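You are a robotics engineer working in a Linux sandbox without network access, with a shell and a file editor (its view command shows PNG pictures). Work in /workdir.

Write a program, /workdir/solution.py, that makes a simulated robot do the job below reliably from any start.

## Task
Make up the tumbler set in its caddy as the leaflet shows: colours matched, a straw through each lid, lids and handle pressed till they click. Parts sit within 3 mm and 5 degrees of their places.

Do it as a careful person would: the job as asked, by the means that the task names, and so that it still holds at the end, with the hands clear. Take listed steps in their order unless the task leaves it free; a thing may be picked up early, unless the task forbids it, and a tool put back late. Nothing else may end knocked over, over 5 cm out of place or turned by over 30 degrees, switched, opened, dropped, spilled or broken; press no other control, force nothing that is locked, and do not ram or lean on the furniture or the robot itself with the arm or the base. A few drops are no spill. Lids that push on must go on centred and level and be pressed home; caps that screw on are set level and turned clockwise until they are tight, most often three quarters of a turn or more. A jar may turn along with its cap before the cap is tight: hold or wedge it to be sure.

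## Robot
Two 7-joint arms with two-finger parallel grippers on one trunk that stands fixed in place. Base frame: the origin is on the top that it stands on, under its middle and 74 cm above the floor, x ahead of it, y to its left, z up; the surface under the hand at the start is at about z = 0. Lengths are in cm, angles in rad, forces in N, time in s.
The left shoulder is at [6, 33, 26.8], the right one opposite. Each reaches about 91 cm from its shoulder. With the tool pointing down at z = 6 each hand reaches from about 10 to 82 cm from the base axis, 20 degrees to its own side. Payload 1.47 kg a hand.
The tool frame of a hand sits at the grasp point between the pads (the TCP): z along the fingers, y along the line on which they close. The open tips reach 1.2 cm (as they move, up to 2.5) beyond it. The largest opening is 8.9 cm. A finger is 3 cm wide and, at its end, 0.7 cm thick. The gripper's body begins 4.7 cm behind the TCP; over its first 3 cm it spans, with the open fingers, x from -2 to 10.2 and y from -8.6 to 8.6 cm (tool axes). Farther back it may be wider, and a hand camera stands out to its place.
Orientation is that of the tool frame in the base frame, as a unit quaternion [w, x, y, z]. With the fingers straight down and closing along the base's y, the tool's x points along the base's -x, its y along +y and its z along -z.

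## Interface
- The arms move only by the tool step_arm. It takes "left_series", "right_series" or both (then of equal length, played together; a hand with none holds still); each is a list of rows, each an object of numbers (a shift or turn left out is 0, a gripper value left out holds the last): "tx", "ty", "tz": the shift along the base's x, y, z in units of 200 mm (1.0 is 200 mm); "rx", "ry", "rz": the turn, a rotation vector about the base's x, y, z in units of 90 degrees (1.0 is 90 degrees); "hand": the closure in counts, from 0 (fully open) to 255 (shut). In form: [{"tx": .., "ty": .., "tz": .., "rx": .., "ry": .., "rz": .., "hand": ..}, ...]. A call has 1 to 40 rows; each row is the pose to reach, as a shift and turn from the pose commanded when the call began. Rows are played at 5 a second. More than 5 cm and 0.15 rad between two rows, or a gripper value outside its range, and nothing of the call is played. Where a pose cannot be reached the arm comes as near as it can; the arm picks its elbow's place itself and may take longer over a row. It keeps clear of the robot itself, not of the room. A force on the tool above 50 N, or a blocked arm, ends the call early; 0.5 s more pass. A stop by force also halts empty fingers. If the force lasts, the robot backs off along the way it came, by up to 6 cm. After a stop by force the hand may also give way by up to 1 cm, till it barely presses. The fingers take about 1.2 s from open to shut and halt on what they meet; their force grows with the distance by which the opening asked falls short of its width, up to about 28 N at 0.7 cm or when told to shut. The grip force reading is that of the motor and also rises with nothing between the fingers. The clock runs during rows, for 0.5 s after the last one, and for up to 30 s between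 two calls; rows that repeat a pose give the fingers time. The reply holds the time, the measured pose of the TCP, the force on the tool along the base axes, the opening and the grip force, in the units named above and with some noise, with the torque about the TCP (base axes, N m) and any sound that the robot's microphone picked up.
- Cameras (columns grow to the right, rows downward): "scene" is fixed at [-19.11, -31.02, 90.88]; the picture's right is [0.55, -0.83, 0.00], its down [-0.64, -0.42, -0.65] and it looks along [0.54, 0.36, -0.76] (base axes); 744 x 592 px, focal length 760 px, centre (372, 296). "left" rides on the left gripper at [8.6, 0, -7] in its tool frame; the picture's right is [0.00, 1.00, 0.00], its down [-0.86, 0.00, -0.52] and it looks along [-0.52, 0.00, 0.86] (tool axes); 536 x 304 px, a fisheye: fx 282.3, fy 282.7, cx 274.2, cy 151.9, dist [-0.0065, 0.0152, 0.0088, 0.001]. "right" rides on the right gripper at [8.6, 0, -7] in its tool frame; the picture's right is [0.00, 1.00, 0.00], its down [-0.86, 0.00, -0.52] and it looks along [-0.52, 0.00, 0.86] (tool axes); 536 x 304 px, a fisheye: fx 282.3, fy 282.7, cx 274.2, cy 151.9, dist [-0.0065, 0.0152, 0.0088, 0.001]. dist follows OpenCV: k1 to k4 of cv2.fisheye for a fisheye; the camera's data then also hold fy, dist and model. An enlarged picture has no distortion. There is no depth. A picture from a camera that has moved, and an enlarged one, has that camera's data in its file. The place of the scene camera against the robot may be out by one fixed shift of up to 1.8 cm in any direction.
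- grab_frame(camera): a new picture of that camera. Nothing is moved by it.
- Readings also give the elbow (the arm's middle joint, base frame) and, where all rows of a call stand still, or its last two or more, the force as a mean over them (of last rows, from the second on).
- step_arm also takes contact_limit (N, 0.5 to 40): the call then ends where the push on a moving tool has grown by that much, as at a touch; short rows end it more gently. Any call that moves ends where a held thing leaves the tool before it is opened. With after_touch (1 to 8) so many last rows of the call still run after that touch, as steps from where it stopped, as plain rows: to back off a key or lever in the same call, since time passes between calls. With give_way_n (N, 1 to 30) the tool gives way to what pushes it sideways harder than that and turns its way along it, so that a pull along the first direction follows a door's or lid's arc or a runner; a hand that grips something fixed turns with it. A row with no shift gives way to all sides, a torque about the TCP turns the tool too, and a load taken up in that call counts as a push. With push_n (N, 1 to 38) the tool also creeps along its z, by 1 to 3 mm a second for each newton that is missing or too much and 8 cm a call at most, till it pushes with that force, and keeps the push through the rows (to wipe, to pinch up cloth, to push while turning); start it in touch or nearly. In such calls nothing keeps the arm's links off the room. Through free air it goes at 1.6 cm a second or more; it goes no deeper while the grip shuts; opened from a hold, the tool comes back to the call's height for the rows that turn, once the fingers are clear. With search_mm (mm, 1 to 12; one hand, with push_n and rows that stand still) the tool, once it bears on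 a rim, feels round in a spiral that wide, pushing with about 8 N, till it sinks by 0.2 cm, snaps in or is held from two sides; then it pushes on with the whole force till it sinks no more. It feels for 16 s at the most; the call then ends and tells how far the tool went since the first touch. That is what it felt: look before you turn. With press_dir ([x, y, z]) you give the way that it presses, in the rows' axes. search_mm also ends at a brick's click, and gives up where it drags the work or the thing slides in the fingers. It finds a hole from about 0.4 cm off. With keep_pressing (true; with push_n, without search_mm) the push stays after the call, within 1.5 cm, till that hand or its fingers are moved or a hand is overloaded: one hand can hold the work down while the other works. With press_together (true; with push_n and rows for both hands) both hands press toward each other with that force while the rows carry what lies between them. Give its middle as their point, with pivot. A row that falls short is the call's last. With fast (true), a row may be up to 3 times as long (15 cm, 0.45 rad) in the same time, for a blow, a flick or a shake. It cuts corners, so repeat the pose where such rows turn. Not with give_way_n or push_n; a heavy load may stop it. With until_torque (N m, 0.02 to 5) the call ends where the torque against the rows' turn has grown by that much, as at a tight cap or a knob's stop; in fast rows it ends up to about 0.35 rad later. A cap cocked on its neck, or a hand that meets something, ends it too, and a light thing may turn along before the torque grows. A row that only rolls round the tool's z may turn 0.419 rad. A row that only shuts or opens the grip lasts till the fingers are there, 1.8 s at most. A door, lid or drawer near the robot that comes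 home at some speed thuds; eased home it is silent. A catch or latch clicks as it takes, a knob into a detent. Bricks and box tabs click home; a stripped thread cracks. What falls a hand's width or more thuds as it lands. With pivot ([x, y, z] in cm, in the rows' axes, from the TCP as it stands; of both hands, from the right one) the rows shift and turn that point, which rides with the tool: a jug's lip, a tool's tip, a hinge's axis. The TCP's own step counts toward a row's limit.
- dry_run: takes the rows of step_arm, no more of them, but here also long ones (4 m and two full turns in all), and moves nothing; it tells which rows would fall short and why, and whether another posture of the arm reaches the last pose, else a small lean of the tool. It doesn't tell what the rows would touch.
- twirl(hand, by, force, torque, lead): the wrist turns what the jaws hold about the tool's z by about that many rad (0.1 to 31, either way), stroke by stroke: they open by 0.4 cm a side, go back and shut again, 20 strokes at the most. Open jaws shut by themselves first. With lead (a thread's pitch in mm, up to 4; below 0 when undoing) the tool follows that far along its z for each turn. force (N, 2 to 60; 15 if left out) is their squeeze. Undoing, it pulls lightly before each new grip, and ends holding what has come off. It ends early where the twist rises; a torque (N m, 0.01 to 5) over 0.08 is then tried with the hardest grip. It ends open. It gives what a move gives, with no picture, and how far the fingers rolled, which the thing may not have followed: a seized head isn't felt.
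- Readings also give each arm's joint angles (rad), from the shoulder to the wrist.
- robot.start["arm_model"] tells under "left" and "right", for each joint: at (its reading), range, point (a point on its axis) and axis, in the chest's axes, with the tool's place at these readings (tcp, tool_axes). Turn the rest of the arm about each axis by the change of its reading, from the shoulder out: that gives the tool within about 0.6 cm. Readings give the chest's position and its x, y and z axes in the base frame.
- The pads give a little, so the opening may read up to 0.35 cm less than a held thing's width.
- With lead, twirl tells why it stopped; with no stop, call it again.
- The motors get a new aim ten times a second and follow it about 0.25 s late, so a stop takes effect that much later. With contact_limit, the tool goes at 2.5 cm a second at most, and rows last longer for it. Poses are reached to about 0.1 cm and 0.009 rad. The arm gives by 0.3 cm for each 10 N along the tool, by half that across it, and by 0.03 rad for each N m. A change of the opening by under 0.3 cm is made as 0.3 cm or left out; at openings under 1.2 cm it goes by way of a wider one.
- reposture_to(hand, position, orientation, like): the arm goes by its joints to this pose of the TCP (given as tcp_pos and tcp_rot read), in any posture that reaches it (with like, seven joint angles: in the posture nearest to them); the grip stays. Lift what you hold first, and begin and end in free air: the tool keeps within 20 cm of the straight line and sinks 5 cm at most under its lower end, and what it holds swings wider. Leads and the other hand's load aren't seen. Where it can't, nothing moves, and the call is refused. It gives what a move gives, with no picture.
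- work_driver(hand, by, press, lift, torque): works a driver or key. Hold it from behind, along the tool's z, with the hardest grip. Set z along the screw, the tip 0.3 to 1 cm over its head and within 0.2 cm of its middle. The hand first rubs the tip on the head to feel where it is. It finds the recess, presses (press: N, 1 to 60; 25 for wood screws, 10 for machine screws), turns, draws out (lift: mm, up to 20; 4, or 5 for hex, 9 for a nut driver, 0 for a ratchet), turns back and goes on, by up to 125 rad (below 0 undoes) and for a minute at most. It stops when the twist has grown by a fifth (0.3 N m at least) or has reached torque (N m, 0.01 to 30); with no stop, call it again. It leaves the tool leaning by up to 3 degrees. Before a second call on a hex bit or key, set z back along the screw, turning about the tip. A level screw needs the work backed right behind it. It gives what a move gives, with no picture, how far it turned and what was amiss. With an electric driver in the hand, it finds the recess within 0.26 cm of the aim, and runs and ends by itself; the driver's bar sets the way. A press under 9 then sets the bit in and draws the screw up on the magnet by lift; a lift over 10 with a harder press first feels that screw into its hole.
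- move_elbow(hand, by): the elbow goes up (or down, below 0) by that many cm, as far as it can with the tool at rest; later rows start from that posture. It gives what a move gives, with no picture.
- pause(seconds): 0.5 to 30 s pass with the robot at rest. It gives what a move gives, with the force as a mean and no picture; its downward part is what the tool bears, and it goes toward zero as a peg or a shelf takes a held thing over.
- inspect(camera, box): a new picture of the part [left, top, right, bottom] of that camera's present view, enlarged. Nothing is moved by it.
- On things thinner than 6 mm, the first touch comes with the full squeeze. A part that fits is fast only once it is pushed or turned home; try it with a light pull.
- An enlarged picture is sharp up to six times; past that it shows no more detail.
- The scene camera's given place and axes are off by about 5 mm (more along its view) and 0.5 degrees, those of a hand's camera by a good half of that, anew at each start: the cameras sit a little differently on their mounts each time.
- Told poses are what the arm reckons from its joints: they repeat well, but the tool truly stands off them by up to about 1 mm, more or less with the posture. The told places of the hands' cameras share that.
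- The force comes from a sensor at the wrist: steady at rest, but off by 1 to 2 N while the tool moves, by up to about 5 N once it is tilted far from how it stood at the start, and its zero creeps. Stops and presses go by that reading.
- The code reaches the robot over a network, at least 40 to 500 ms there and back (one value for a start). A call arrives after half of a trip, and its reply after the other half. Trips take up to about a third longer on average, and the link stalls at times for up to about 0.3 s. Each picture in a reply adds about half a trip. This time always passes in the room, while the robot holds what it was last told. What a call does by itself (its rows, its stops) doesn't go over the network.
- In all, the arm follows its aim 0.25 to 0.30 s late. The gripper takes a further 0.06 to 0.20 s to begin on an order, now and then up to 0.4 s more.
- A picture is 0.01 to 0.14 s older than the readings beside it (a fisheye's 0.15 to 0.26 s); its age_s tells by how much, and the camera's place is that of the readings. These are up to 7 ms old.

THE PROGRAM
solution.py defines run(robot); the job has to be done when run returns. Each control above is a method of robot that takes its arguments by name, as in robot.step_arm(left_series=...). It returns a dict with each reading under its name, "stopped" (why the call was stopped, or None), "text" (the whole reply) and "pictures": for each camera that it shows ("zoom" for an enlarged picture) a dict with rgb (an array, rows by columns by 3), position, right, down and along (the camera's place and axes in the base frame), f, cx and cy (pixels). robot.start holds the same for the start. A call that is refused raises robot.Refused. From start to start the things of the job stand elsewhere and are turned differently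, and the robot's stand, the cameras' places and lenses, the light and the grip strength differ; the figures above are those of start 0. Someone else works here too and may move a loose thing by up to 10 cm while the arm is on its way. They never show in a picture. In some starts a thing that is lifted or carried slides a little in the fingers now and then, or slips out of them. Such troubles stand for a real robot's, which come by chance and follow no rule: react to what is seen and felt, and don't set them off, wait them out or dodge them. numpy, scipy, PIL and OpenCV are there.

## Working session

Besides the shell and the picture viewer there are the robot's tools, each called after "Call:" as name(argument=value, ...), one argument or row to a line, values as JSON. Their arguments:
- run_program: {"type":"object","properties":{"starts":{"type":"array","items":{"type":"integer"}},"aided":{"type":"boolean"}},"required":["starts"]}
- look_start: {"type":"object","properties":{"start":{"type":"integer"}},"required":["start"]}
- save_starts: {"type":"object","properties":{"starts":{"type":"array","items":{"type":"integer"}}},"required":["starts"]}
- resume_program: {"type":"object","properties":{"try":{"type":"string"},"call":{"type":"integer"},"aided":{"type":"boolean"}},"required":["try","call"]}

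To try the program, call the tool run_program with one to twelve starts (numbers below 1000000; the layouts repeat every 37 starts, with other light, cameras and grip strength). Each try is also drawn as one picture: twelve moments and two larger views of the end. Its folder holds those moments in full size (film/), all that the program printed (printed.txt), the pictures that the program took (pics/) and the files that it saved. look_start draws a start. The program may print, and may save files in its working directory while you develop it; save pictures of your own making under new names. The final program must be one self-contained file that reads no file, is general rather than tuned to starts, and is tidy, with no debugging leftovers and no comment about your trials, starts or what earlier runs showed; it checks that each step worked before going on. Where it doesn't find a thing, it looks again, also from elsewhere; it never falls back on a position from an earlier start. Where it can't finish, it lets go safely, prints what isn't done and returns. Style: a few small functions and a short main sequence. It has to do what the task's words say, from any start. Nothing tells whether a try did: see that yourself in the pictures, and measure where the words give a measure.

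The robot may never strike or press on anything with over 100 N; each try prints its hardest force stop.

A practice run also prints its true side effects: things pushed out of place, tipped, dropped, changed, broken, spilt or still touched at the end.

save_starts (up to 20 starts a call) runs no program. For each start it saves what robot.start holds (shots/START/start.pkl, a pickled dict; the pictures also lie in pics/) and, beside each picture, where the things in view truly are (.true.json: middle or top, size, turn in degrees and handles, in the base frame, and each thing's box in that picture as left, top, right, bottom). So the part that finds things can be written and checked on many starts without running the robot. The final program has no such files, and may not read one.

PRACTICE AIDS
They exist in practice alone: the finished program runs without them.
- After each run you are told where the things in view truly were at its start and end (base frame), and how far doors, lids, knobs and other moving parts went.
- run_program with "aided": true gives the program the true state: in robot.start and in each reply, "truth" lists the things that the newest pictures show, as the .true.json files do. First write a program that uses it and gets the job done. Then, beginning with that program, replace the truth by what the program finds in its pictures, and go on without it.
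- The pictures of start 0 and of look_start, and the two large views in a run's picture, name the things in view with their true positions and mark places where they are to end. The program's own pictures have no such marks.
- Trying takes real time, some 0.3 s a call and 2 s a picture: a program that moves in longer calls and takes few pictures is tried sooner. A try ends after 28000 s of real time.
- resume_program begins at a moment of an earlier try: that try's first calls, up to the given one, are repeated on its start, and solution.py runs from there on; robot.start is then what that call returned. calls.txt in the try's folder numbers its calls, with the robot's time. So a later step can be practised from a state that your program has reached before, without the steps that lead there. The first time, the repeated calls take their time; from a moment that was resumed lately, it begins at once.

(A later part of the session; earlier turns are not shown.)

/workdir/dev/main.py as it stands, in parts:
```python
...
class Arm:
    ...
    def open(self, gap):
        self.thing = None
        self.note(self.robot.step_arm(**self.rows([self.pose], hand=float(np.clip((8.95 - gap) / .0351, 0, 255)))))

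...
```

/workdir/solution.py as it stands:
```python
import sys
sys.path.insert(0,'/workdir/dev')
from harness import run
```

Call:
run_program(
  starts=[131,114,115,117,118,121,122,124,127,136,137,147],
  aided=true,
)

```text
start 131: the program ran to its end; ended at 751 s after 369 calls; force stops 0; side effects: none; picture: runs/043_start131/film.png
truly, at the start (base frame, cm): tumbler caddy middle [34.9, 7.2, 2.0], turned -93.0 degrees; straw tumbler middle [17.7, 22.9, 6.3], turned -42.0 degrees; steel straw middle [29.9, -12.8, 9.4], turned -84.0 degrees; straw tumbler middle [47.8, 22.3, 6.3], turned -174.0 degrees; steel straw middle [30.4, -17.7, 9.4], turned -84.0 degrees; straw tumbler middle [36.4, 38.2, 6.3], turned 101.0 degrees; steel straw middle [31.0, -22.7, 9.4], turned -84.0 degrees; straw lid middle [19.4, -13.6, 1.1], turned -112.0 degrees; straw lid middle [27.6, 51.6, 1.1], turned 161.0 degrees; straw lid middle [27.3, 41.7, 1.1], turned 55.0 degrees; caddy handle middle [42.1, -7.6, 1.0], turned -168.0 degrees; straw block middle [30.7, -20.2, 2.3], turned -84.0 degrees; tumbler box middle [60.9, 42.3, 9.5], turned -90.0 degrees; tumbler leaflet middle [63.2, 3.8, 13.3], turned -93.0 degrees; tumbler box middle [70.0, 42.3, 9.5], turned -93.0 degrees; tumbler box middle [60.9, 51.2, 9.5], turned -91.0 degrees
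truly, at the end (base frame, cm): tumbler caddy middle [35.3, 7.4, 2.0], turned -94.0 degrees; straw tumbler middle [32.8, 12.6, 6.9], turned -59.0 degrees; steel straw middle [41.1, 7.1, 10.0], turned -35.0 degrees; straw tumbler middle [41.1, 7.0, 6.9], turned 169.0 degrees; steel straw middle [32.1, 2.4, 10.0], turned -71.0 degrees; straw tumbler middle [32.1, 2.6, 6.9], turned 47.0 degrees; steel straw middle [32.8, 12.5, 10.0], turned -99.0 degrees; straw lid middle [32.8, 12.6, 13.2], turned 170.0 degrees; straw lid middle [41.1, 7.0, 13.2], turned 105.0 degrees; straw lid middle [32.1, 2.6, 13.2], turned -11.0 degrees; caddy handle middle [35.3, 7.4, 12.2], turned 87.0 degrees
The set is made up.
real 740 s

start 114: the program ran to its end; ended at 790 s after 372 calls; force stops 0; side effects: none; picture: runs/043_start114/film.png
truly, at the start (base frame, cm): tumbler caddy middle [34.8, 2.7, 2.0], turned 79.0 degrees; straw tumbler middle [20.8, 18.9, 6.3], turned 43.0 degrees; steel straw middle [32.3, -33.0, 9.4], turned -119.0 degrees; straw tumbler middle [11.9, 7.6, 6.3], turned -174.0 degrees; steel straw middle [29.9, -37.4, 9.4], turned -119.0 degrees; straw tumbler middle [45.1, 22.2, 6.3], turned -54.0 degrees; steel straw middle [27.4, -41.7, 9.4], turned -119.0 degrees; straw lid middle [41.2, -22.7, 1.1], turned -24.0 degrees; straw lid middle [11.5, -5.0, 1.1], turned 135.0 degrees; straw lid middle [28.4, -17.3, 1.1], turned -170.0 degrees; caddy handle middle [21.2, -15.9, 0.8], turned 129.0 degrees; tumbler leaflet middle [62.7, -10.0, 13.3], turned -88.0 degrees; straw block middle [28.7, -39.5, 2.3], turned -119.0 degrees
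truly, at the end (base frame, cm): tumbler caddy middle [35.2, 3.0, 2.0], turned 80.0 degrees; straw tumbler middle [37.1, -2.4, 6.9], turned 32.0 degrees; steel straw middle [37.2, -2.4, 10.0], turned -73.0 degrees; straw tumbler middle [29.5, 4.1, 6.9], turned 173.0 degrees; steel straw middle [29.5, 4.1, 10.0], turned -100.0 degrees; straw tumbler middle [39.0, 7.5, 6.9], turned 58.0 degrees; steel straw middle [38.9, 7.4, 10.0], turned -70.0 degrees; straw lid middle [37.1, -2.4, 13.2], turned -49.0 degrees; straw lid middle [29.5, 4.1, 13.2], turned 165.0 degrees; straw lid middle [39.0, 7.5, 13.2], turned -153.0 degrees; caddy handle middle [35.2, 3.0, 12.2], turned 80.0 degrees
The set is made up.
real 754 s

start 115: the program ran to its end; ended at 792 s after 418 calls; force stops 0; side effects: none; picture: runs/043_start115/film.png
truly, at the start (base frame, cm): tumbler caddy middle [34.8, -8.1, 2.0], turned -100.0 degrees; straw tumbler middle [31.1, 15.9, 6.3], turned -92.0 degrees; steel straw middle [25.9, -30.7, 9.4], turned -128.0 degrees; straw tumbler middle [49.8, 9.2, 6.3], turned -52.0 degrees; steel straw middle [22.9, -34.6, 9.4], turned -128.0 degrees; straw tumbler middle [21.9, 28.1, 6.3], turned -36.0 degrees; steel straw middle [19.8, -38.6, 9.4], turned -128.0 degrees; straw lid middle [16.4, -17.2, 1.1], turned -14.0 degrees; straw lid middle [42.2, 22.2, 1.1], turned -43.0 degrees; straw lid middle [17.0, 4.0, 1.1], turned -138.0 degrees; caddy handle middle [39.8, -33.6, 0.8], turned -20.0 degrees; tumbler box middle [60.9, 22.3, 9.5], turned -90.0 degrees; tumbler leaflet middle [61.6, -24.4, 13.3], turned -83.0 degrees; tumbler box middle [70.0, 22.3, 9.5], turned -93.0 degrees; tumbler box middle [60.9, 31.2, 9.5],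 turned -91.0 degrees; straw block middle [21.4, -36.6, 2.3], turned -128.0 degrees
truly, at the end (base frame, cm): tumbler caddy middle [35.0, -8.2, 2.0], turned -100.0 degrees; straw tumbler middle [33.0, -2.8, 6.9], turned -116.0 degrees; steel straw middle [40.7, -9.3, 10.0], turned -124.0 degrees; straw tumbler middle [40.7, -9.2, 6.9], turned -67.0 degrees; steel straw middle [31.2, -12.6, 10.0], turned -94.0 degrees; straw tumbler middle [31.2, -12.6, 6.9], turned -162.0 degrees; steel straw middle [32.9, -2.8, 10.0], turned -101.0 degrees; straw lid middle [33.0, -2.8, 13.2], turned -25.0 degrees; straw lid middle [40.7, -9.2, 13.2], turned -39.0 degrees; straw lid middle [31.2, -12.6, 13.2], turned -178.0 degrees; caddy handle middle [35.0, -8.2, 12.2], turned 80.0 degrees
Trouble: the pink lid is not where it should be
The set is made up.
real 755 s

start 117: the program ran to its end; ended at 812 s after 365 calls; force stops 0; side effects: none; picture: runs/043_start117/film.png
truly, at the start (base frame, cm): tumbler caddy middle [36.1, 17.7, 2.0], turned -119.0 degrees; straw tumbler middle [12.9, 25.0, 6.3], turned -107.0 degrees; steel straw middle [33.5, -3.0, 9.4], turned -90.0 degrees; straw tumbler middle [33.3, 51.1, 6.3], turned 121.0 degrees; steel straw middle [33.5, -8.0, 9.4], turned -90.0 degrees; straw tumbler middle [35.2, 60.2, 6.3], turned 50.0 degrees; steel straw middle [33.5, -13.0, 9.4], turned -90.0 degrees; straw lid middle [18.9, -5.1, 1.1], turned -161.0 degrees; straw lid middle [16.5, 11.4, 1.1], turned 145.0 degrees; straw lid middle [16.2, 38.3, 1.1], turned -163.0 degrees; caddy handle middle [43.3, -17.7, 0.8], turned -16.0 degrees; tumbler leaflet middle [63.1, 9.1, 13.3], turned -88.0 degrees; straw block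 middle [33.5, -10.5, 2.3], turned -90.0 degrees; tumbler box middle [60.9, 47.3, 9.5], turned -90.0 degrees; tumbler box middle [70.0, 47.3, 9.5], turned -93.0 degrees
truly, at the end (base frame, cm): tumbler caddy middle [36.1, 17.8, 2.0], turned -118.0 degrees; straw tumbler middle [36.0, 23.6, 6.9], turned -77.0 degrees; steel straw middle [36.0, 23.6, 10.0], turned -59.0 degrees; straw tumbler middle [41.2, 15.0, 6.9], turned 62.0 degrees; steel straw middle [31.3, 14.8, 10.0], turned -87.0 degrees; straw tumbler middle [31.2, 14.8, 6.9], turned -53.0 degrees; steel straw middle [41.2, 15.1, 10.0], turned -13.0 degrees; straw lid middle [36.0, 23.6, 13.2], turned -84.0 degrees; straw lid middle [41.2, 15.0, 13.2], turned 164.0 degrees; straw lid middle [31.2, 14.8, 13.2], turned 124.0 degrees; caddy handle middle [36.1, 17.8, 12.2], turned -118.0 degrees
The set is made up.
real 762 s

start 118: the program ran to its end; ended at 718 s after 381 calls; force stops 0; side effects: none; picture: runs/043_start118/film.png
truly, at the start (base frame, cm): tumbler caddy middle [37.7, 3.7, 2.0], turned -89.0 degrees; straw tumbler middle [36.8, 44.7, 6.3], turned -91.0 degrees; steel straw middle [42.9, -15.2, 9.4], turned -100.0 degrees; straw tumbler middle [21.3, 39.2, 6.3], turned 68.0 degrees; steel straw middle [42.0, -20.1, 9.4], turned -100.0 degrees; straw tumbler middle [38.6, 21.2, 6.3], turned 5.0 degrees; steel straw middle [41.2, -25.0, 9.4], turned -100.0 degrees; straw lid middle [25.3, -19.2, 1.1], turned 138.0 degrees; straw lid middle [49.5, 31.0, 1.1], turned 146.0 degrees; straw lid middle [20.4, 9.5, 1.1], turned 152.0 degrees; caddy handle middle [16.4, -6.9, 0.8], turned -132.0 degrees; straw block middle [41.6, -22.6, 2.3], turned -100.0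 degrees; tumbler leaflet middle [61.5, -3.6, 13.3], turned -97.0 degrees; tumbler box middle [60.9, 37.3, 9.5], turned -90.0 degrees
truly, at the end (base frame, cm): tumbler caddy middle [37.9, 4.1, 2.0], turned -89.0 degrees; straw tumbler middle [34.9, 9.0, 6.9], turned -150.0 degrees; steel straw middle [35.2, -0.9, 10.0], turned -85.0 degrees; straw tumbler middle [43.8, 4.2, 6.9], turned -20.0 degrees; steel straw middle [35.0, 9.1, 10.0], turned -110.0 degrees; straw tumbler middle [35.1, -1.0, 6.9], turned -9.0 degrees; steel straw middle [43.7, 4.1, 10.0], turned -115.0 degrees; straw lid middle [34.9, 9.0, 13.2], turned 169.0 degrees; straw lid middle [43.8, 4.2, 13.2], turned 177.0 degrees; straw lid middle [35.1, -1.0, 13.2], turned 125.0 degrees; caddy handle middle [37.9, 4.1, 12.2], turned 91.0 degrees
The set is made up.
real 713 s

start 121: the program ran to its end; ended at 795 s after 373 calls; force stops 0; side effects: none; picture: runs/043_start121/film.png
truly, at the start (base frame, cm): tumbler caddy middle [33.5, 0.6, 2.0], turned -87.0 degrees; straw tumbler middle [36.9, 22.9, 6.3], turned 88.0 degrees; steel straw middle [35.7, -19.7, 9.4], turned -68.0 degrees; straw tumbler middle [47.3, 39.2, 6.3], turned -148.0 degrees; steel straw middle [37.5, -24.4, 9.4], turned -68.0 degrees; straw tumbler middle [46.5, 18.8, 6.3], turned 93.0 degrees; steel straw middle [39.3, -29.0, 9.4], turned -68.0 degrees; straw lid middle [23.1, -27.4, 1.1], turned 31.0 degrees; straw lid middle [11.6, 11.9, 1.1], turned -116.0 degrees; straw lid middle [3.1, 21.3, 1.1], turned 154.0 degrees; caddy handle middle [10.3, -11.7, 0.8], turned 89.0 degrees; straw block middle [38.4, -26.7, 2.3], turned -68.0 degrees; tumbler leaflet middle [64.7, 2.3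, 13.3], turned -90.0 degrees; tumbler box middle [60.9, 32.3, 9.5], turned -90.0 degrees
truly, at the end (base frame, cm): tumbler caddy middle [33.8, 0.5, 2.0], turned -86.0 degrees; straw tumbler middle [30.6, 5.4, 6.9], turned 62.0 degrees; steel straw middle [31.3, -4.6, 10.0], turned -56.0 degrees; straw tumbler middle [39.6, 0.9, 6.9], turned 172.0 degrees; steel straw middle [39.6, 1.0, 10.0], turned 32.0 degrees; straw tumbler middle [31.2, -4.6, 6.9], turned -144.0 degrees; steel straw middle [30.6, 5.5, 10.0], turned -7.0 degrees; straw lid middle [30.6, 5.4, 13.2], turned 113.0 degrees; straw lid middle [39.6, 0.9, 13.2], turned -96.0 degrees; straw lid middle [31.2, -4.6, 13.2], turned -86.0 degrees; caddy handle middle [33.8, 0.5, 12.2], turned 93.0 degrees
The set is made up.
real 772 s

start 122: the program ran to its end; ended at 706 s after 370 calls; force stops 0; side effects: none; picture: runs/043_start122/film.png
truly, at the start (base frame, cm): tumbler caddy middle [35.4, 13.0, 2.0], turned 85.0 degrees; straw tumbler middle [15.2, 27.5, 6.3], turned 121.0 degrees; steel straw middle [44.1, -7.6, 9.4], turned -119.0 degrees; straw tumbler middle [32.3, 33.4, 6.3], turned -49.0 degrees; steel straw middle [41.6, -12.0, 9.4], turned -119.0 degrees; straw tumbler middle [41.9, 40.1, 6.3], turned 83.0 degrees; steel straw middle [39.2, -16.3, 9.4], turned -119.0 degrees; straw lid middle [11.6, -14.6, 1.1], turned 169.0 degrees; straw lid middle [21.8, 39.6, 1.1], turned 163.0 degrees; straw lid middle [15.0, -4.2, 1.1], turned -100.0 degrees; caddy handle middle [36.3, -31.2, 0.8], turned 118.0 degrees; tumbler leaflet middle [63.4, 3.6, 13.3], turned -87.0 degrees; straw block middle [40.4, -14.2, 2.3], turned -119.0 degrees; tumbler box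 middle [60.9, 42.3, 9.5], turned -90.0 degrees; tumbler box middle [70.0, 42.3, 9.5], turned -93.0 degrees; tumbler box middle [60.9, 51.2, 9.5], turned -91.0 degrees
truly, at the end (base frame, cm): tumbler caddy middle [35.5, 13.0, 2.0], turned 85.0 degrees; straw tumbler middle [37.9, 7.7, 6.9], turned 101.0 degrees; steel straw middle [38.0, 7.6, 10.0], turned -88.0 degrees; straw tumbler middle [29.7, 13.5, 6.9], turned -82.0 degrees; steel straw middle [29.8, 13.5, 10.0], turned -65.0 degrees; straw tumbler middle [38.8, 17.8, 6.9], turned 4.0 degrees; steel straw middle [38.9, 17.8, 10.0], turned -79.0 degrees; straw lid middle [37.9, 7.7, 13.2], turned -137.0 degrees; straw lid middle [29.7, 13.5, 13.2], turned 99.0 degrees; straw lid middle [38.8, 17.8, 13.2], turned -58.0 degrees; caddy handle middle [35.5, 13.0, 12.2], turned 85.0 degrees
The set is made up.
real 689 s

start 124: the program ran to its end; ended at 690 s after 364 calls; force stops 0; side effects: none; picture: runs/043_start124/film.png
truly, at the start (base frame, cm): tumbler caddy middle [32.9, 11.3, 2.0], turned -3.0 degrees; straw tumbler middle [44.3, 26.8, 6.3], turned 114.0 degrees; steel straw middle [32.9, -12.5, 9.4], turned -87.0 degrees; straw tumbler middle [44.3, 35.5, 6.3], turned 96.0 degrees; steel straw middle [33.2, -17.4, 9.4], turned -87.0 degrees; straw tumbler middle [33.2, 45.5, 6.3], turned -25.0 degrees; steel straw middle [33.5, -22.4, 9.4], turned -87.0 degrees; straw lid middle [43.9, -10.6, 1.1], turned -66.0 degrees; straw lid middle [25.6, 30.0, 1.1], turned -100.0 degrees; straw lid middle [13.2, 17.8, 1.1], turned 68.0 degrees; caddy handle middle [14.2, -7.1, 0.8], turned -13.0 degrees; tumbler leaflet middle [63.4, 2.4, 13.3], turned -89.0 degrees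; straw block middle [33.4, -19.9, 2.3], turned -87.0 degrees; tumbler box middle [60.9, 42.3, 9.5], turned -90.0 degrees; tumbler box middle [60.9, 51.2, 9.5], turned -91.0 degrees
truly, at the end (base frame, cm): tumbler caddy middle [33.0, 11.2, 2.0], turned -3.0 degrees; straw tumbler middle [27.7, 8.5, 6.9], turned 112.0 degrees; steel straw middle [37.8, 7.9, 10.0], turned -62.0 degrees; straw tumbler middle [33.3, 16.9, 6.9], turned 124.0 degrees; steel straw middle [33.4, 16.9, 10.0], turned -61.0 degrees; straw tumbler middle [37.9, 8.0, 6.9], turned -88.0 degrees; steel straw middle [27.6, 8.5, 10.0], turned -33.0 degrees; straw lid middle [27.7, 8.5, 13.2], turned -83.0 degrees; straw lid middle [33.3, 16.9, 13.2], turned -118.0 degrees; straw lid middle [37.9, 8.0, 13.2], turned 80.0 degrees; caddy handle middle [33.0, 11.2, 12.2], turned 177.0 degrees
The set is made up.
real 691 s

start 127: the program ran to its end; ended at 678 s after 370 calls; force stops 0; side effects: none; picture: runs/043_start127/film.png
truly, at the start (base frame, cm): tumbler caddy middle [27.4, 14.3, 2.0], turned -94.0 degrees; straw tumbler middle [29.4, 54.7, 6.3], turned -152.0 degrees; steel straw middle [28.6, -6.0, 9.4], turned -94.0 degrees; straw tumbler middle [16.1, 47.0, 6.3], turned -167.0 degrees; steel straw middle [28.2, -11.0, 9.4], turned -94.0 degrees; straw tumbler middle [23.2, 29.5, 6.3], turned -163.0 degrees; steel straw middle [27.9, -16.0, 9.4], turned -94.0 degrees; straw lid middle [14.6, -3.0, 1.1], turned 129.0 degrees; straw lid middle [7.3, 21.2, 1.1], turned 1.0 degrees; straw lid middle [31.9, 39.2, 1.1], turned -73.0 degrees; caddy handle middle [44.2, -25.2, 0.8], turned -44.0 degrees; tumbler leaflet middle [52.7, 11.8, 13.3],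 turned -80.0 degrees; straw block middle [28.1, -13.5, 2.3], turned -94.0 degrees; tumbler box middle [55.9, 47.3, 9.5], turned -90.0 degrees; tumbler box middle [65.0, 47.3, 9.5], turned -93.0 degrees
truly, at the end (base frame, cm): tumbler caddy middle [27.5, 14.4, 2.0], turned -94.0 degrees; straw tumbler middle [25.0, 19.6, 6.9], turned 130.0 degrees; steel straw middle [33.4, 14.1, 10.0], turned -37.0 degrees; straw tumbler middle [33.3, 14.1, 6.9], turned 160.0 degrees; steel straw middle [24.4, 9.7, 10.0], turned -66.0 degrees; straw tumbler middle [24.3, 9.6, 6.9], turned 147.0 degrees; steel straw middle [25.0, 19.5, 10.0], turned -97.0 degrees; straw lid middle [25.0, 19.6, 13.2], turned 155.0 degrees; straw lid middle [33.3, 14.1, 13.2], turned 41.0 degrees; straw lid middle [24.3, 9.6, 13.2], turned -123.0 degrees; caddy handle middle [27.5, 14.4, 12.2], turned 86.0 degrees
The set is made up.
real 706 s

start 136: the program ran to its end; ended at 699 s after 367 calls; force stops 0; side effects: none; picture: runs/043_start136/film.png
truly, at the start (base frame, cm): tumbler caddy middle [32.4, 3.7, 2.0], turned 175.0 degrees; straw tumbler middle [29.3, 30.9, 6.3], turned 7.0 degrees; steel straw middle [45.4, -12.5, 9.4], turned -91.0 degrees; straw tumbler middle [26.2, 20.9, 6.3], turned -126.0 degrees; steel straw middle [45.2, -17.5, 9.4], turned -91.0 degrees; straw tumbler middle [40.3, 19.2, 6.3], turned -100.0 degrees; steel straw middle [45.1, -22.5, 9.4], turned -91.0 degrees; straw lid middle [32.3, -36.9, 1.1], turned -71.0 degrees; straw lid middle [15.8, 21.8, 1.1], turned 122.0 degrees; straw lid middle [15.9, 8.3, 1.1], turned -128.0 degrees; caddy handle middle [13.2, -12.0, 0.8], turned -159.0 degrees; straw block middle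 [45.2, -20.0, 2.3], turned -91.0 degrees; tumbler leaflet middle [61.8, -5.5, 13.3], turned -94.0 degrees; tumbler box middle [60.9, 32.3, 9.5], turned -90.0 degrees
truly, at the end (base frame, cm): tumbler caddy middle [32.4, 3.7, 2.0], turned 175.0 degrees; straw tumbler middle [37.6, 6.2, 6.9], turned -58.0 degrees; steel straw middle [37.6, 6.3, 10.0], turned -72.0 degrees; straw tumbler middle [31.9, -2.0, 6.9], turned -131.0 degrees; steel straw middle [31.8, -2.0, 10.0], turned -82.0 degrees; straw tumbler middle [27.6, 7.1, 6.9], turned -120.0 degrees; steel straw middle [27.6, 7.2, 10.0], turned -51.0 degrees; straw lid middle [37.6, 6.2, 13.2], turned -16.0 degrees; straw lid middle [31.9, -2.0, 13.2], turned 146.0 degrees; straw lid middle [27.6, 7.1, 13.2], turned -117.0 degrees; caddy handle middle [32.4, 3.7, 12.2], turned 175.0 degrees
The set is made up.
real 699 s

start 137: the program ran to its end; ended at 684 s after 379 calls; force stops 0; side effects: none; picture: runs/043_start137/film.png
truly, at the start (base frame, cm): tumbler caddy middle [34.4, 3.1, 2.0], turned -83.0 degrees; straw tumbler middle [19.8, 32.6, 6.3], turned -2.0 degrees; steel straw middle [33.5, -13.0, 9.4], turned -90.0 degrees; straw tumbler middle [38.4, 26.8, 6.3], turned -82.0 degrees; steel straw middle [33.5, -18.0, 9.4], turned -90.0 degrees; straw tumbler middle [37.9, 38.4, 6.3], turned 131.0 degrees; steel straw middle [33.5, -23.0, 9.4], turned -90.0 degrees; straw lid middle [41.3, -25.0, 1.1], turned -91.0 degrees; straw lid middle [17.3, 6.7, 1.1], turned -113.0 degrees; straw lid middle [12.8, 22.4, 1.1], turned 58.0 degrees; caddy handle middle [13.7, -12.7, 0.8], turned 158.0 degrees; tumbler leaflet middle [60.0, -6.3, 13.3], turned -82.0 degrees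; tumbler box middle [60.9, 37.3, 9.5], turned -90.0 degrees; tumbler box middle [70.0, 37.3, 9.5], turned -93.0 degrees; straw block middle [33.5, -20.5, 2.3], turned -90.0 degrees; tumbler box middle [60.9, 46.2, 9.5], turned -91.0 degrees
truly, at the end (base frame, cm): tumbler caddy middle [34.6, 3.0, 2.0], turned -83.0 degrees; straw tumbler middle [31.1, 7.6, 6.9], turned -54.0 degrees; steel straw middle [32.3, -2.3, 10.0], turned -68.0 degrees; straw tumbler middle [40.3, 3.7, 6.9], turned -104.0 degrees; steel straw middle [40.3, 3.6, 10.0], turned -123.0 degrees; straw tumbler middle [32.4, -2.3, 6.9], turned 93.0 degrees; steel straw middle [31.1, 7.5, 10.0], turned -70.0 degrees; straw lid middle [31.1, 7.6, 13.2], turned -64.0 degrees; straw lid middle [40.3, 3.7, 13.2], turned -135.0 degrees; straw lid middle [32.4, -2.3, 13.2], turned 113.0 degrees; caddy handle middle [34.6, 3.0, 12.2], turned 97.0 degrees
The set is made up.
real 713 s

start 147: the program ran to its end; ended at 720 s after 364 calls; force stops 0; side effects: none; picture: runs/043_start147/film.png
truly, at the start (base frame, cm): tumbler caddy middle [28.3, 11.6, 2.0], turned -28.0 degrees; straw tumbler middle [22.8, 34.0, 6.3], turned 122.0 degrees; steel straw middle [21.6, -13.8, 9.4], turned -63.0 degrees; straw tumbler middle [9.7, 1.4, 6.3], turned -40.0 degrees; steel straw middle [23.9, -18.3, 9.4], turned -63.0 degrees; straw tumbler middle [38.2, 41.8, 6.3], turned 132.0 degrees; steel straw middle [26.1, -22.7, 9.4], turned -63.0 degrees; straw lid middle [40.3, -9.4, 1.1], turned -94.0 degrees; straw lid middle [43.7, 32.2, 1.1], turned 131.0 degrees; straw lid middle [29.1, 51.5, 1.1], turned -148.0 degrees; caddy handle middle [33.5, -37.1, 0.8], turned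 77.0 degrees; tumbler leaflet middle [57.5, 3.6, 13.3], turned -86.0 degrees; straw block middle [25.0, -20.5, 2.3], turned -63.0 degrees; tumbler box middle [55.9, 37.3, 9.5], turned -90.0 degrees
truly, at the end (base frame, cm): tumbler caddy middle [28.3, 11.7, 2.0], turned -28.0 degrees; straw tumbler middle [22.6, 11.5, 6.9], turned 49.0 degrees; steel straw middle [22.6, 11.4, 10.0], turned -45.0 degrees; straw tumbler middle [31.1, 16.8, 6.9], turned -38.0 degrees; steel straw middle [31.1, 16.8, 10.0], turned 0.0 degrees; straw tumbler middle [31.4, 6.8, 6.9], turned 74.0 degrees; steel straw middle [31.5, 6.7, 10.0], turned -35.0 degrees; straw lid middle [22.6, 11.5, 13.2], turned -45.0 degrees; straw lid middle [31.1, 16.8, 13.2], turned 164.0 degrees; straw lid middle [31.4, 6.8, 13.2], turned 124.0 degrees; caddy handle middle [28.3, 11.7, 12.2], turned 152.0 degrees
The set is made up.
real 709 s
```

```bash
cd /workdir && cp dev/main.py dev/main_043.py && cp dev/main.py solution.py && wc -l solution.py && grep -n "open(\|import \|truth\|print(" solution.py | grep -v "\.open(" && python - <<'E'
import ast,collections,re
s=open('/workdir/solution.py').read(); t=ast.parse(s)
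names=[n.name for n in ast.walk(t) if isinstance(n,(ast.FunctionDef,ast.ClassDef))]+[x.id for n in t.body if isinstance(n,ast.Assign) for tg in n.targets for x in ast.walk(tg) if isinstance(x,ast.Name)]
print('unused:',[n for n in set(names) if len(re.findall(r'\b%s\b'%n,s))<2])
print(sorted(((n.end_lineno-n.lineno+1,n.name) for n in ast.walk(t) if isinstance(n,ast.FunctionDef)),reverse=True)[:6])
E
```

```text
1066 solution.py
2:from collections import namedtuple
3:from contextlib import suppress
4:from itertools import cycle, product
6:import cv2
7:import numpy as np
8:from numpy.linalg import inv, norm
9:from scipy.ndimage import gaussian_filter1d, map_coordinates
10:from scipy.spatial.transform import Rotation
594:    def open(self, gap):
1046:                print('Trouble:', miss)
1066:    print('Not done: ' + ', '.join(missing) if missing else 'The set is made up.')
unused: ['run']
[(30, 'fit'), (27, 'hand_over'), (22, 'place'), (22, 'outline'), (20, 'pick'), (18, 'match')]
```

Call:
run_program(
  starts=[1008,1011,1014,1016,1017,1018,1020,1021,1022,1026,1027,1028],
)

```text
start 1008: the program ran to its end; ended at 1106 s after 547 calls; force stops 0; side effects: none; picture: runs/044_start1008/film.png
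truly, at the start (base frame, cm): tumbler caddy middle [33.7, 4.3, 2.0], turned -91.0 degrees; straw tumbler middle [38.8, 41.0, 6.3], turned 142.0 degrees; steel straw middle [21.8, -22.3, 9.4], turned -72.0 degrees; straw tumbler middle [45.8, 28.3, 6.3], turned 49.0 degrees; steel straw middle [23.4, -27.1, 9.4], turned -72.0 degrees; straw tumbler middle [8.9, 7.6, 6.3], turned -65.0 degrees; steel straw middle [24.9, -31.8, 9.4], turned -72.0 degrees; straw lid middle [10.7, -4.8, 1.1], turned -159.0 degrees; straw lid middle [30.3, 27.8, 1.1], turned -69.0 degrees; straw lid middle [26.1, 43.2, 1.1], turned 49.0 degrees; caddy handle middle [37.1, -26.1, 0.8], turned 177.0 degrees; tumbler leaflet middle [57.6, -5.6, 13.3], turned -86.0 degrees; straw block middle [24.2, -29.4, 2.3], turned -72.0 degrees; tumbler box middle [60.9, 32.3, 9.5], turned -90.0 degrees
truly, at the end (base frame, cm): tumbler caddy middle [33.9, 4.6, 2.0], turned -90.0 degrees; straw tumbler middle [31.0, 9.7, 6.9], turned 100.0 degrees; steel straw middle [39.8, 4.6, 10.0], turned -82.0 degrees; straw tumbler middle [39.7, 4.6, 6.9], turned 90.0 degrees; steel straw middle [31.0, 9.8, 10.0], turned -26.0 degrees; straw tumbler middle [31.0, -0.4, 6.9], turned -50.0 degrees; steel straw middle [31.0, -0.3, 10.0], turned -165.0 degrees; straw lid middle [31.0, 9.7, 13.2], turned -145.0 degrees; straw lid middle [39.7, 4.6, 13.2], turned -69.0 degrees; straw lid middle [31.0, -0.4, 13.2], turned -43.0 degrees; caddy handle middle [33.9, 4.6, 12.2], turned 89.0 degrees
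Trouble: the pink tumbler slipped out of the fingers
Trouble: the green tumbler slipped out of the fingers
Trouble: the pink straw slipped out of the fingers
The set is made up.

start 1011: the program ran to its end; ended at 694 s after 373 calls; force stops 0; side effects: none; picture: runs/044_start1011/film.png
truly, at the start (base frame, cm): tumbler caddy middle [30.3, 3.1, 2.0], turned 175.0 degrees; straw tumbler middle [42.6, 38.6, 6.3], turned -174.0 degrees; steel straw middle [33.5, -18.0, 9.4], turned -90.0 degrees; straw tumbler middle [19.8, 38.3, 6.3], turned 120.0 degrees; steel straw middle [33.5, -23.0, 9.4], turned -90.0 degrees; straw tumbler middle [14.3, 14.6, 6.3], turned 118.0 degrees; steel straw middle [33.5, -28.0, 9.4], turned -90.0 degrees; straw lid middle [19.2, -24.3, 1.1], turned -129.0 degrees; straw lid middle [2.9, 13.8, 1.1], turned -150.0 degrees; straw lid middle [26.2, 20.7, 1.1], turned 145.0 degrees; caddy handle middle [42.1, -22.8, 0.8], turned -166.0 degrees; tumbler leaflet middle [62.3, 0.7, 13.3], turned -93.0 degrees; straw block middle [33.5, -25.5, 2.3], turned -90.0 degrees; tumbler box middle [60.9, 32.3, 9.5], turned -90.0 degrees
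truly, at the end (base frame, cm): tumbler caddy middle [30.4, 3.3, 2.0], turned 174.0 degrees; straw tumbler middle [35.7, 5.7, 6.9], turned 61.0 degrees; steel straw middle [29.9, -2.4, 10.0], turned -82.0 degrees; straw tumbler middle [29.8, -2.4, 6.9], turned 83.0 degrees; steel straw middle [35.7, 5.6, 10.0], turned -122.0 degrees; straw tumbler middle [25.7, 6.7, 6.9], turned 143.0 degrees; steel straw middle [25.8, 6.8, 10.0], turned -51.0 degrees; straw lid middle [35.7, 5.7, 13.2], turned -58.0 degrees; straw lid middle [29.8, -2.4, 13.2], turned -171.0 degrees; straw lid middle [25.7, 6.7, 13.2], turned 122.0 degrees; caddy handle middle [30.4, 3.3, 12.2], turned 174.0 degrees
The set is made up.

start 1014: the program ran to its end; ended at 715 s after 356 calls; force stops 0; side effects: none; picture: runs/044_start1014/film.png
truly, at the start (base frame, cm): tumbler caddy middle [36.7, 16.3, 2.0], turned -82.0 degrees; straw tumbler middle [23.1, 37.4, 6.3], turned 63.0 degrees; steel straw middle [43.5, -9.4, 9.4], turned -115.0 degrees; straw tumbler middle [9.9, 15.0, 6.3], turned -145.0 degrees; steel straw middle [41.4, -13.9, 9.4], turned -115.0 degrees; straw tumbler middle [27.1, 50.8, 6.3], turned -118.0 degrees; steel straw middle [39.2, -18.4, 9.4], turned -115.0 degrees; straw lid middle [17.5, 6.7, 1.1], turned 4.0 degrees; straw lid middle [18.7, 27.1, 1.1], turned 1.0 degrees; straw lid middle [32.3, 33.9, 1.1], turned -81.0 degrees; caddy handle middle [34.2, 2.7, 0.8], turned -58.0 degrees; tumbler leaflet middle [61.8, 4.5, 13.3], turned -88.0 degrees; straw block middle [40.3, -16.2, 2.3], turned -115.0 degrees; tumbler box middle [60.9, 42.3, 9.5], turned -90.0 degrees; tumbler box middle [70.0, 42.3, 9.5], turned -93.0 degrees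; tumbler box middle [60.9, 51.2, 9.5], turned -91.0 degrees
truly, at the end (base frame, cm): tumbler caddy middle [36.8, 16.3, 2.0], turned -82.0 degrees; straw tumbler middle [33.2, 20.8, 6.9], turned -6.0 degrees; steel straw middle [42.6, 17.1, 10.0], turned -65.0 degrees; straw tumbler middle [42.6, 17.1, 6.9], turned -139.0 degrees; steel straw middle [34.5, 10.9, 10.0], turned -84.0 degrees; straw tumbler middle [34.6, 10.9, 6.9], turned 173.0 degrees; steel straw middle [33.3, 20.7, 10.0], turned -81.0 degrees; straw lid middle [33.2, 20.8, 13.2], turned 26.0 degrees; straw lid middle [42.6, 17.1, 13.2], turned -6.0 degrees; straw lid middle [34.6, 10.9, 13.2], turned -100.0 degrees; caddy handle middle [36.8, 16.3, 12.2], turned 98.0 degrees
The set is made up.

start 1016: the program ran to its end; ended at 760 s after 380 calls; force stops 0; side effects: none; picture: runs/044_start1016/film.png
truly, at the start (base frame, cm): tumbler caddy middle [27.0, 6.2, 2.0], turned -85.0 degrees; straw tumbler middle [32.4, 31.4, 6.3], turned 178.0 degrees; steel straw middle [22.5, -10.9, 9.4], turned -71.0 degrees; straw tumbler middle [23.6, 25.4, 6.3], turned -113.0 degrees; steel straw middle [24.2, -15.6, 9.4], turned -71.0 degrees; straw tumbler middle [35.1, 41.9, 6.3], turned 15.0 degrees; steel straw middle [25.8, -20.3, 9.4], turned -71.0 degrees; straw lid middle [7.9, -13.8, 1.1], turned 48.0 degrees; straw lid middle [20.3, 35.3, 1.1], turned 132.0 degrees; straw lid middle [3.9, 11.9, 1.1], turned -56.0 degrees; caddy handle middle [35.1, -24.0, 0.8], turned 8.0 degrees; tumbler leaflet middle [53.9, -3.8, 13.3], turned -82.0 degrees; straw block middle [25.0, -18.0, 2.3], turned -71.0 degrees; tumbler box middle [55.9, 37.3, 9.5], turned -90.0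 degrees; tumbler box middle [65.0, 37.3, 9.5], turned -93.0 degrees
truly, at the end (base frame, cm): tumbler caddy middle [26.5, 6.5, 2.0], turned -85.0 degrees; straw tumbler middle [23.2, 11.3, 6.9], turned 122.0 degrees; steel straw middle [23.2, 11.3, 10.0], turned -50.0 degrees; straw tumbler middle [32.3, 7.0, 6.9], turned -137.0 degrees; steel straw middle [32.2, 7.0, 10.0], turned -95.0 degrees; straw tumbler middle [24.1, 1.3, 6.9], turned -25.0 degrees; steel straw middle [24.0, 1.3, 10.0], turned -33.0 degrees; straw lid middle [23.2, 11.3, 13.2], turned 36.0 degrees; straw lid middle [32.3, 7.0, 13.2], turned 92.0 degrees; straw lid middle [24.1, 1.3, 13.2], turned -109.0 degrees; caddy handle middle [26.5, 6.5, 12.2], turned 95.0 degrees
The set is made up.

start 1017: the program ran to its end; ended at 715 s after 376 calls; force stops 0; side effects: none; picture: runs/044_start1017/film.png
truly, at the start (base frame, cm): tumbler caddy middle [33.7, -1.3, 2.0], turned -84.0 degrees; straw tumbler middle [11.6, 2.3, 6.3], turned 117.0 degrees; steel straw middle [40.1, -21.1, 9.4], turned -69.0 degrees; straw tumbler middle [34.7, 27.0, 6.3], turned 133.0 degrees; steel straw middle [41.8, -25.8, 9.4], turned -69.0 degrees; straw tumbler middle [24.6, 14.6, 6.3], turned 56.0 degrees; steel straw middle [43.6, -30.5, 9.4], turned -69.0 degrees; straw lid middle [21.3, -24.3, 1.1], turned -125.0 degrees; straw lid middle [11.0, 19.1, 1.1], turned 157.0 degrees; straw lid middle [41.3, 17.7, 1.1], turned -93.0 degrees; caddy handle middle [31.2, -29.8, 0.8], turned -3.0 degrees; tumbler leaflet middle [63.0, 1.1, 13.3], turned -91.0 degrees; straw block middle [42.7, -28.1, 2.3], turned -69.0 degrees; tumbler box middle [60.9, 32.3, 9.5], turned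 -90.0 degrees
truly, at the end (base frame, cm): tumbler caddy middle [33.5, -0.9, 2.0], turned -85.0 degrees; straw tumbler middle [30.1, 3.8, 6.9], turned 109.0 degrees; steel straw middle [30.9, -6.1, 10.0], turned -32.0 degrees; straw tumbler middle [39.2, -0.4, 6.9], turned 108.0 degrees; steel straw middle [30.0, 3.8, 10.0], turned 17.0 degrees; straw tumbler middle [31.0, -6.2, 6.9], turned 32.0 degrees; steel straw middle [39.1, -0.3, 10.0], turned 20.0 degrees; straw lid middle [30.1, 3.8, 13.2], turned -88.0 degrees; straw lid middle [39.2, -0.4, 13.2], turned 137.0 degrees; straw lid middle [31.0, -6.2, 13.2], turned -72.0 degrees; caddy handle middle [33.5, -0.9, 12.2], turned 96.0 degrees
The set is made up.

start 1018: the program ran to its end; ended at 736 s after 367 calls; force stops 0; side effects: none; picture: runs/044_start1018/film.png
truly, at the start (base frame, cm): tumbler caddy middle [32.7, 1.0, 2.0], turned -84.0 degrees; straw tumbler middle [33.0, 33.2, 6.3], turned 5.0 degrees; steel straw middle [33.5, -18.0, 9.4], turned -90.0 degrees; straw tumbler middle [12.4, 12.3, 6.3], turned -51.0 degrees; steel straw middle [33.5, -23.0, 9.4], turned -90.0 degrees; straw tumbler middle [47.5, 29.1, 6.3], turned 99.0 degrees; steel straw middle [33.5, -28.0, 9.4], turned -90.0 degrees; straw lid middle [23.8, -35.5, 1.1], turned -125.0 degrees; straw lid middle [19.0, 31.8, 1.1], turned -153.0 degrees; straw lid middle [32.4, 17.5, 1.1], turned -165.0 degrees; caddy handle middle [43.8, -22.0, 0.8], turned -176.0 degrees; straw block middle [33.5, -25.5, 2.3], turned -90.0 degrees; tumbler leaflet middle [60.3, -8.0, 13.3], turned -84.0 degrees; tumbler box middle [60.9, 32.3, 9.5], turned -90.0 degrees
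truly, at the end (base frame, cm): tumbler caddy middle [32.3, 1.0, 2.0], turned -84.0 degrees; straw tumbler middle [28.9, 5.8, 6.9], turned -50.0 degrees; steel straw middle [28.9, 5.7, 10.0], turned -55.0 degrees; straw tumbler middle [38.1, 1.7, 6.9], turned -20.0 degrees; steel straw middle [38.1, 1.6, 10.0], turned -112.0 degrees; straw tumbler middle [29.9, -4.2, 6.9], turned 60.0 degrees; steel straw middle [29.9, -4.1, 10.0], turned -55.0 degrees; straw lid middle [28.9, 5.8, 13.2], turned -29.0 degrees; straw lid middle [38.1, 1.7, 13.2], turned 106.0 degrees; straw lid middle [29.9, -4.2, 13.2], turned -147.0 degrees; caddy handle middle [32.3, 1.0, 12.2], turned 96.0 degrees
The set is made up.

start 1020: the program ran to its end; ended at 681 s after 364 calls; force stops 0; side effects: none; picture: runs/044_start1020/film.png
truly, at the start (base frame, cm): tumbler caddy middle [35.4, 19.8, 2.0], turned 98.0 degrees; straw tumbler middle [29.4, 44.7, 6.3], turned 31.0 degrees; steel straw middle [40.5, -11.5, 9.4], turned -77.0 degrees; straw tumbler middle [18.9, 39.8, 6.3], turned 56.0 degrees; steel straw middle [41.6, -16.3, 9.4], turned -77.0 degrees; straw tumbler middle [49.5, 55.0, 6.3], turned -134.0 degrees; steel straw middle [42.7, -21.2, 9.4], turned -77.0 degrees; straw lid middle [26.2, -7.2, 1.1], turned 20.0 degrees; straw lid middle [42.2, 39.3, 1.1], turned 29.0 degrees; straw lid middle [12.8, 8.1, 1.1], turned -177.0 degrees; caddy handle middle [32.9, 3.0, 0.8], turned -97.0 degrees; straw block middle [42.2, -18.8, 2.3], turned -77.0 degrees; tumbler leaflet middle [63.3, 7.8, 13.3], turned -91.0 degrees; tumbler box middle [60.9, 42.3, 9.5], turned -90.0 degrees; tumbler box middle [60.9, 51.2, 9.5], turned -91.0 degrees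; tumbler box middle [70.0, 42.3, 9.5], turned -93.0 degrees
truly, at the end (base frame, cm): tumbler caddy middle [35.8, 19.8, 2.0], turned 98.0 degrees; straw tumbler middle [39.5, 15.3, 6.9], turned -21.0 degrees; steel straw middle [39.5, 15.3, 10.0], turned -62.0 degrees; straw tumbler middle [30.1, 19.0, 6.9], turned 14.0 degrees; steel straw middle [30.1, 19.1, 10.0], turned -53.0 degrees; straw tumbler middle [38.1, 25.2, 6.9], turned 101.0 degrees; steel straw middle [38.1, 25.2, 10.0], turned 7.0 degrees; straw lid middle [39.5, 15.3, 13.2], turned 44.0 degrees; straw lid middle [30.1, 19.0, 13.2], turned -22.0 degrees; straw lid middle [38.1, 25.2, 13.2], turned -123.0 degrees; caddy handle middle [35.8, 19.8, 12.2], turned 98.0 degrees
The set is made up.

start 1021: the program ran to its end; ended at 913 s after 416 calls; force stops 0; side effects: none; picture: runs/044_start1021/film.png
truly, at the start (base frame, cm): tumbler caddy middle [38.3, 17.4, 2.0], turned -95.0 degrees; straw tumbler middle [36.9, 34.8, 6.3], turned 169.0 degrees; steel straw middle [33.5, -8.0, 9.4], turned -90.0 degrees; straw tumbler middle [22.6, 23.3, 6.3], turned 117.0 degrees; steel straw middle [33.5, -13.0, 9.4], turned -90.0 degrees; straw tumbler middle [44.7, 39.9, 6.3], turned -175.0 degrees; steel straw middle [33.5, -18.0, 9.4], turned -90.0 degrees; straw lid middle [42.8, -9.9, 1.1], turned -142.0 degrees; straw lid middle [19.5, 40.2, 1.1], turned -143.0 degrees; straw lid middle [43.9, 52.0, 1.1], turned -51.0 degrees; caddy handle middle [18.8, -14.5, 0.8], turned 26.0 degrees; straw block middle [33.5, -15.5, 2.3], turned -90.0 degrees; tumbler leaflet middle [62.4, 13.9, 13.3], turned -85.0 degrees; tumbler box middle [60.9, 42.3, 9.5], turned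 -90.0 degrees; tumbler box middle [70.0, 42.3, 9.5], turned -93.0 degrees; tumbler box middle [60.9, 51.2, 9.5], turned -91.0 degrees
truly, at the end (base frame, cm): tumbler caddy middle [38.4, 17.2, 2.0], turned -94.0 degrees; straw tumbler middle [35.9, 22.5, 6.9], turned 149.0 degrees; steel straw middle [35.2, 12.4, 10.0], turned -65.0 degrees; straw tumbler middle [44.2, 16.9, 6.9], turned 37.0 degrees; steel straw middle [35.9, 22.4, 10.0], turned -35.0 degrees; straw tumbler middle [35.2, 12.4, 6.9], turned 89.0 degrees; steel straw middle [44.2, 16.8, 10.0], turned -48.0 degrees; straw lid middle [35.9, 22.5, 13.2], turned -14.0 degrees; straw lid middle [44.2, 16.9, 13.2], turned 111.0 degrees; straw lid middle [35.2, 12.4, 13.2], turned -146.0 degrees; caddy handle middle [38.4, 17.2, 12.2], turned 86.0 degrees
Trouble: the pink lid is not where it should be
The set is made up.

start 1022: the program ran to its end; ended at 802 s after 375 calls; force stops 0; side effects: none; picture: runs/044_start1022/film.png
truly, at the start (base frame, cm): tumbler caddy middle [25.1, -1.3, 2.0], turned -91.0 degrees; straw tumbler middle [30.0, 20.8, 6.3], turned -5.0 degrees; steel straw middle [25.4, -23.7, 9.4], turned -107.0 degrees; straw tumbler middle [21.4, 25.5, 6.3], turned 124.0 degrees; steel straw middle [23.9, -28.4, 9.4], turned -107.0 degrees; straw tumbler middle [43.2, 17.3, 6.3], turned -95.0 degrees; steel straw middle [22.5, -33.2, 9.4], turned -107.0 degrees; straw lid middle [2.6, -15.2, 1.1], turned -29.0 degrees; straw lid middle [9.7, 3.9, 1.1], turned -178.0 degrees; straw lid middle [17.3, 39.3, 1.1], turned 121.0 degrees; caddy handle middle [37.0, -31.6, 0.8], turned 11.0 degrees; tumbler leaflet middle [59.4, -1.0, 13.3], turned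 -89.0 degrees; straw block middle [23.2, -30.8, 2.3], turned -107.0 degrees; tumbler box middle [55.9, 27.3, 9.5], turned -90.0 degrees; tumbler box middle [65.0, 27.3, 9.5], turned -93.0 degrees
truly, at the end (base frame, cm): tumbler caddy middle [25.1, -0.9, 2.0], turned -91.0 degrees; straw tumbler middle [22.3, 4.2, 6.9], turned -36.0 degrees; steel straw middle [31.0, -0.9, 10.0], turned -102.0 degrees; straw tumbler middle [30.9, -0.9, 6.9], turned 123.0 degrees; steel straw middle [22.3, 4.3, 10.0], turned -103.0 degrees; straw tumbler middle [22.1, -5.9, 6.9], turned -127.0 degrees; steel straw middle [22.1, -5.7, 10.0], turned -17.0 degrees; straw lid middle [22.3, 4.2, 13.2], turned -138.0 degrees; straw lid middle [30.9, -0.9, 13.2], turned -162.0 degrees; straw lid middle [22.1, -5.9, 13.2], turned 43.0 degrees; caddy handle middle [25.1, -0.9, 12.2], turned 90.0 degrees
The set is made up.

start 1026: the program ran to its end; ended at 752 s after 369 calls; force stops 0; side effects: none; picture: runs/044_start1026/film.png
truly, at the start (base frame, cm): tumbler caddy middle [33.5, 12.7, 2.0], turned -81.0 degrees; straw tumbler middle [52.2, 47.4, 6.3], turned -84.0 degrees; steel straw middle [40.8, -6.4, 9.4], turned -105.0 degrees; straw tumbler middle [42.7, 39.1, 6.3], turned -36.0 degrees; steel straw middle [39.6, -11.2, 9.4], turned -105.0 degrees; straw tumbler middle [14.8, 43.1, 6.3], turned 73.0 degrees; steel straw middle [38.3, -16.0, 9.4], turned -105.0 degrees; straw lid middle [17.2, -7.4, 1.1], turned -15.0 degrees; straw lid middle [14.9, 21.2, 1.1], turned 140.0 degrees; straw lid middle [21.2, 34.3, 1.1], turned 109.0 degrees; caddy handle middle [30.4, -25.8, 0.8], turned -175.0 degrees; straw block middle [38.9, -13.6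, 2.3], turned -105.0 degrees; tumbler leaflet middle [63.7, 14.3, 13.3], turned -87.0 degrees
truly, at the end (base frame, cm): tumbler caddy middle [33.5, 13.0, 2.0], turned -81.0 degrees; straw tumbler middle [29.9, 17.6, 6.9], turned 164.0 degrees; steel straw middle [39.2, 13.9, 10.0], turned -21.0 degrees; straw tumbler middle [39.2, 13.9, 6.9], turned -13.0 degrees; steel straw middle [31.4, 7.8, 10.0], turned -81.0 degrees; straw tumbler middle [31.3, 7.7, 6.9], turned -38.0 degrees; steel straw middle [29.9, 17.7, 10.0], turned -80.0 degrees; straw lid middle [29.9, 17.6, 13.2], turned 22.0 degrees; straw lid middle [39.2, 13.9, 13.2], turned 136.0 degrees; straw lid middle [31.3, 7.7, 13.2], turned 70.0 degrees; caddy handle middle [33.5, 13.0, 12.2], turned -81.0 degrees
The set is made up.

start 1027: the program ran to its end; ended at 935 s after 410 calls; force stops 0; side effects: none; picture: runs/044_start1027/film.png
truly, at the start (base frame, cm): tumbler caddy middle [38.4, 13.8, 2.0], turned 5.0 degrees; straw tumbler middle [16.7, 41.0, 6.3], turned 16.0 degrees; steel straw middle [31.6, -9.4, 9.4], turned -78.0 degrees; straw tumbler middle [28.5, 56.5, 6.3], turned 109.0 degrees; steel straw middle [32.6, -14.3, 9.4], turned -78.0 degrees; straw tumbler middle [33.0, 37.7, 6.3], turned -104.0 degrees; steel straw middle [33.6, -19.2, 9.4], turned -78.0 degrees; straw lid middle [10.1, -18.1, 1.1], turned -147.0 degrees; straw lid middle [14.2, 23.3, 1.1], turned -161.0 degrees; straw lid middle [43.2, 33.5, 1.1], turned -28.0 degrees; caddy handle middle [37.5, -4.2, 0.8], turned 54.0 degrees; straw block middle [33.1, -16.8, 2.3], turned -78.0 degrees; tumbler leaflet middle [61.9, 7.4, 13.3], turned -90.0 degrees; tumbler box middle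 [60.9, 42.3, 9.5], turned -90.0 degrees; tumbler box middle [70.0, 42.3, 9.5], turned -93.0 degrees; tumbler box middle [60.9, 51.2, 9.5], turned -91.0 degrees
truly, at the end (base frame, cm): tumbler caddy middle [38.4, 14.1, 2.0], turned 5.0 degrees; straw tumbler middle [33.7, 10.7, 6.9], turned -55.0 degrees; steel straw middle [43.6, 11.8, 10.0], turned -58.0 degrees; straw tumbler middle [37.9, 19.9, 6.9], turned 68.0 degrees; steel straw middle [33.7, 10.8, 10.0], turned -105.0 degrees; straw tumbler middle [43.7, 11.7, 6.9], turned -171.0 degrees; steel straw middle [37.9, 20.0, 10.0], turned -65.0 degrees; straw lid middle [33.7, 10.7, 13.2], turned -82.0 degrees; straw lid middle [37.9, 19.9, 13.2], turned -156.0 degrees; straw lid middle [43.7, 11.7, 13.2], turned -117.0 degrees; caddy handle middle [38.4, 14.1, 12.2], turned -174.0 degrees
Trouble: the green tumbler slipped out of the fingers
The set is made up.

start 1028: the program ran to its end; ended at 1725 s after 792 calls; force stops 0; side effects: none; picture: runs/044_start1028/film.png
truly, at the start (base frame, cm): tumbler caddy middle [38.0, -0.9, 2.0], turned 166.0 degrees; straw tumbler middle [29.9, 28.7, 6.3], turned 33.0 degrees; steel straw middle [31.7, -18.5, 9.4], turned -85.0 degrees; straw tumbler middle [45.1, 30.6, 6.3], turned 90.0 degrees; steel straw middle [32.1, -23.5, 9.4], turned -85.0 degrees; straw tumbler middle [34.8, 41.4, 6.3], turned 89.0 degrees; steel straw middle [32.5, -28.4, 9.4], turned -85.0 degrees; straw lid middle [18.1, -16.6, 1.1], turned -6.0 degrees; straw lid middle [20.3, 32.2, 1.1], turned -122.0 degrees; straw lid middle [14.3, -2.9, 1.1], turned -152.0 degrees; caddy handle middle [43.2, -28.7, 0.8], turned 15.0 degrees; tumbler leaflet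 middle [61.0, 0.1, 13.3], turned -90.0 degrees; straw block middle [32.3, -25.9, 2.3], turned -85.0 degrees; tumbler box middle [60.9, 32.3, 9.5], turned -90.0 degrees; tumbler box middle [70.0, 32.3, 9.5], turned -93.0 degrees
truly, at the end (base frame, cm): tumbler caddy middle [38.0, -0.8, 2.0], turned 166.0 degrees; straw tumbler middle [43.6, 0.8, 6.9], turned 151.0 degrees; steel straw middle [33.9, 3.2, 10.0], turned 17.0 degrees; straw tumbler middle [36.6, -6.5, 6.9], turned 95.0 degrees; steel straw middle [43.5, 0.8, 10.0], turned -113.0 degrees; straw tumbler middle [33.8, 3.2, 6.9], turned 9.0 degrees; steel straw middle [36.5, -6.5, 10.0], turned -114.0 degrees; straw lid middle [43.6, 0.8, 13.2], turned 40.0 degrees; straw lid middle [36.6, -6.5, 13.2], turned -67.0 degrees; straw lid middle [33.8, 3.2, 13.2], turned 135.0 degrees; caddy handle middle [38.0, -0.8, 12.2], turned 166.0 degrees
Trouble: the green tumbler slipped out of the fingers
Trouble: the blue tumbler slipped out of the fingers
Trouble: the pink lid is not where it should be
Trouble: the blue tumbler is not where it should be
Trouble: the blue lid is not where it should be
Trouble: the blue lid is not where it should be
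Trouble: the blue straw slipped out of the fingers
Trouble: the blue straw slipped out of the fingers
The set is made up.
```

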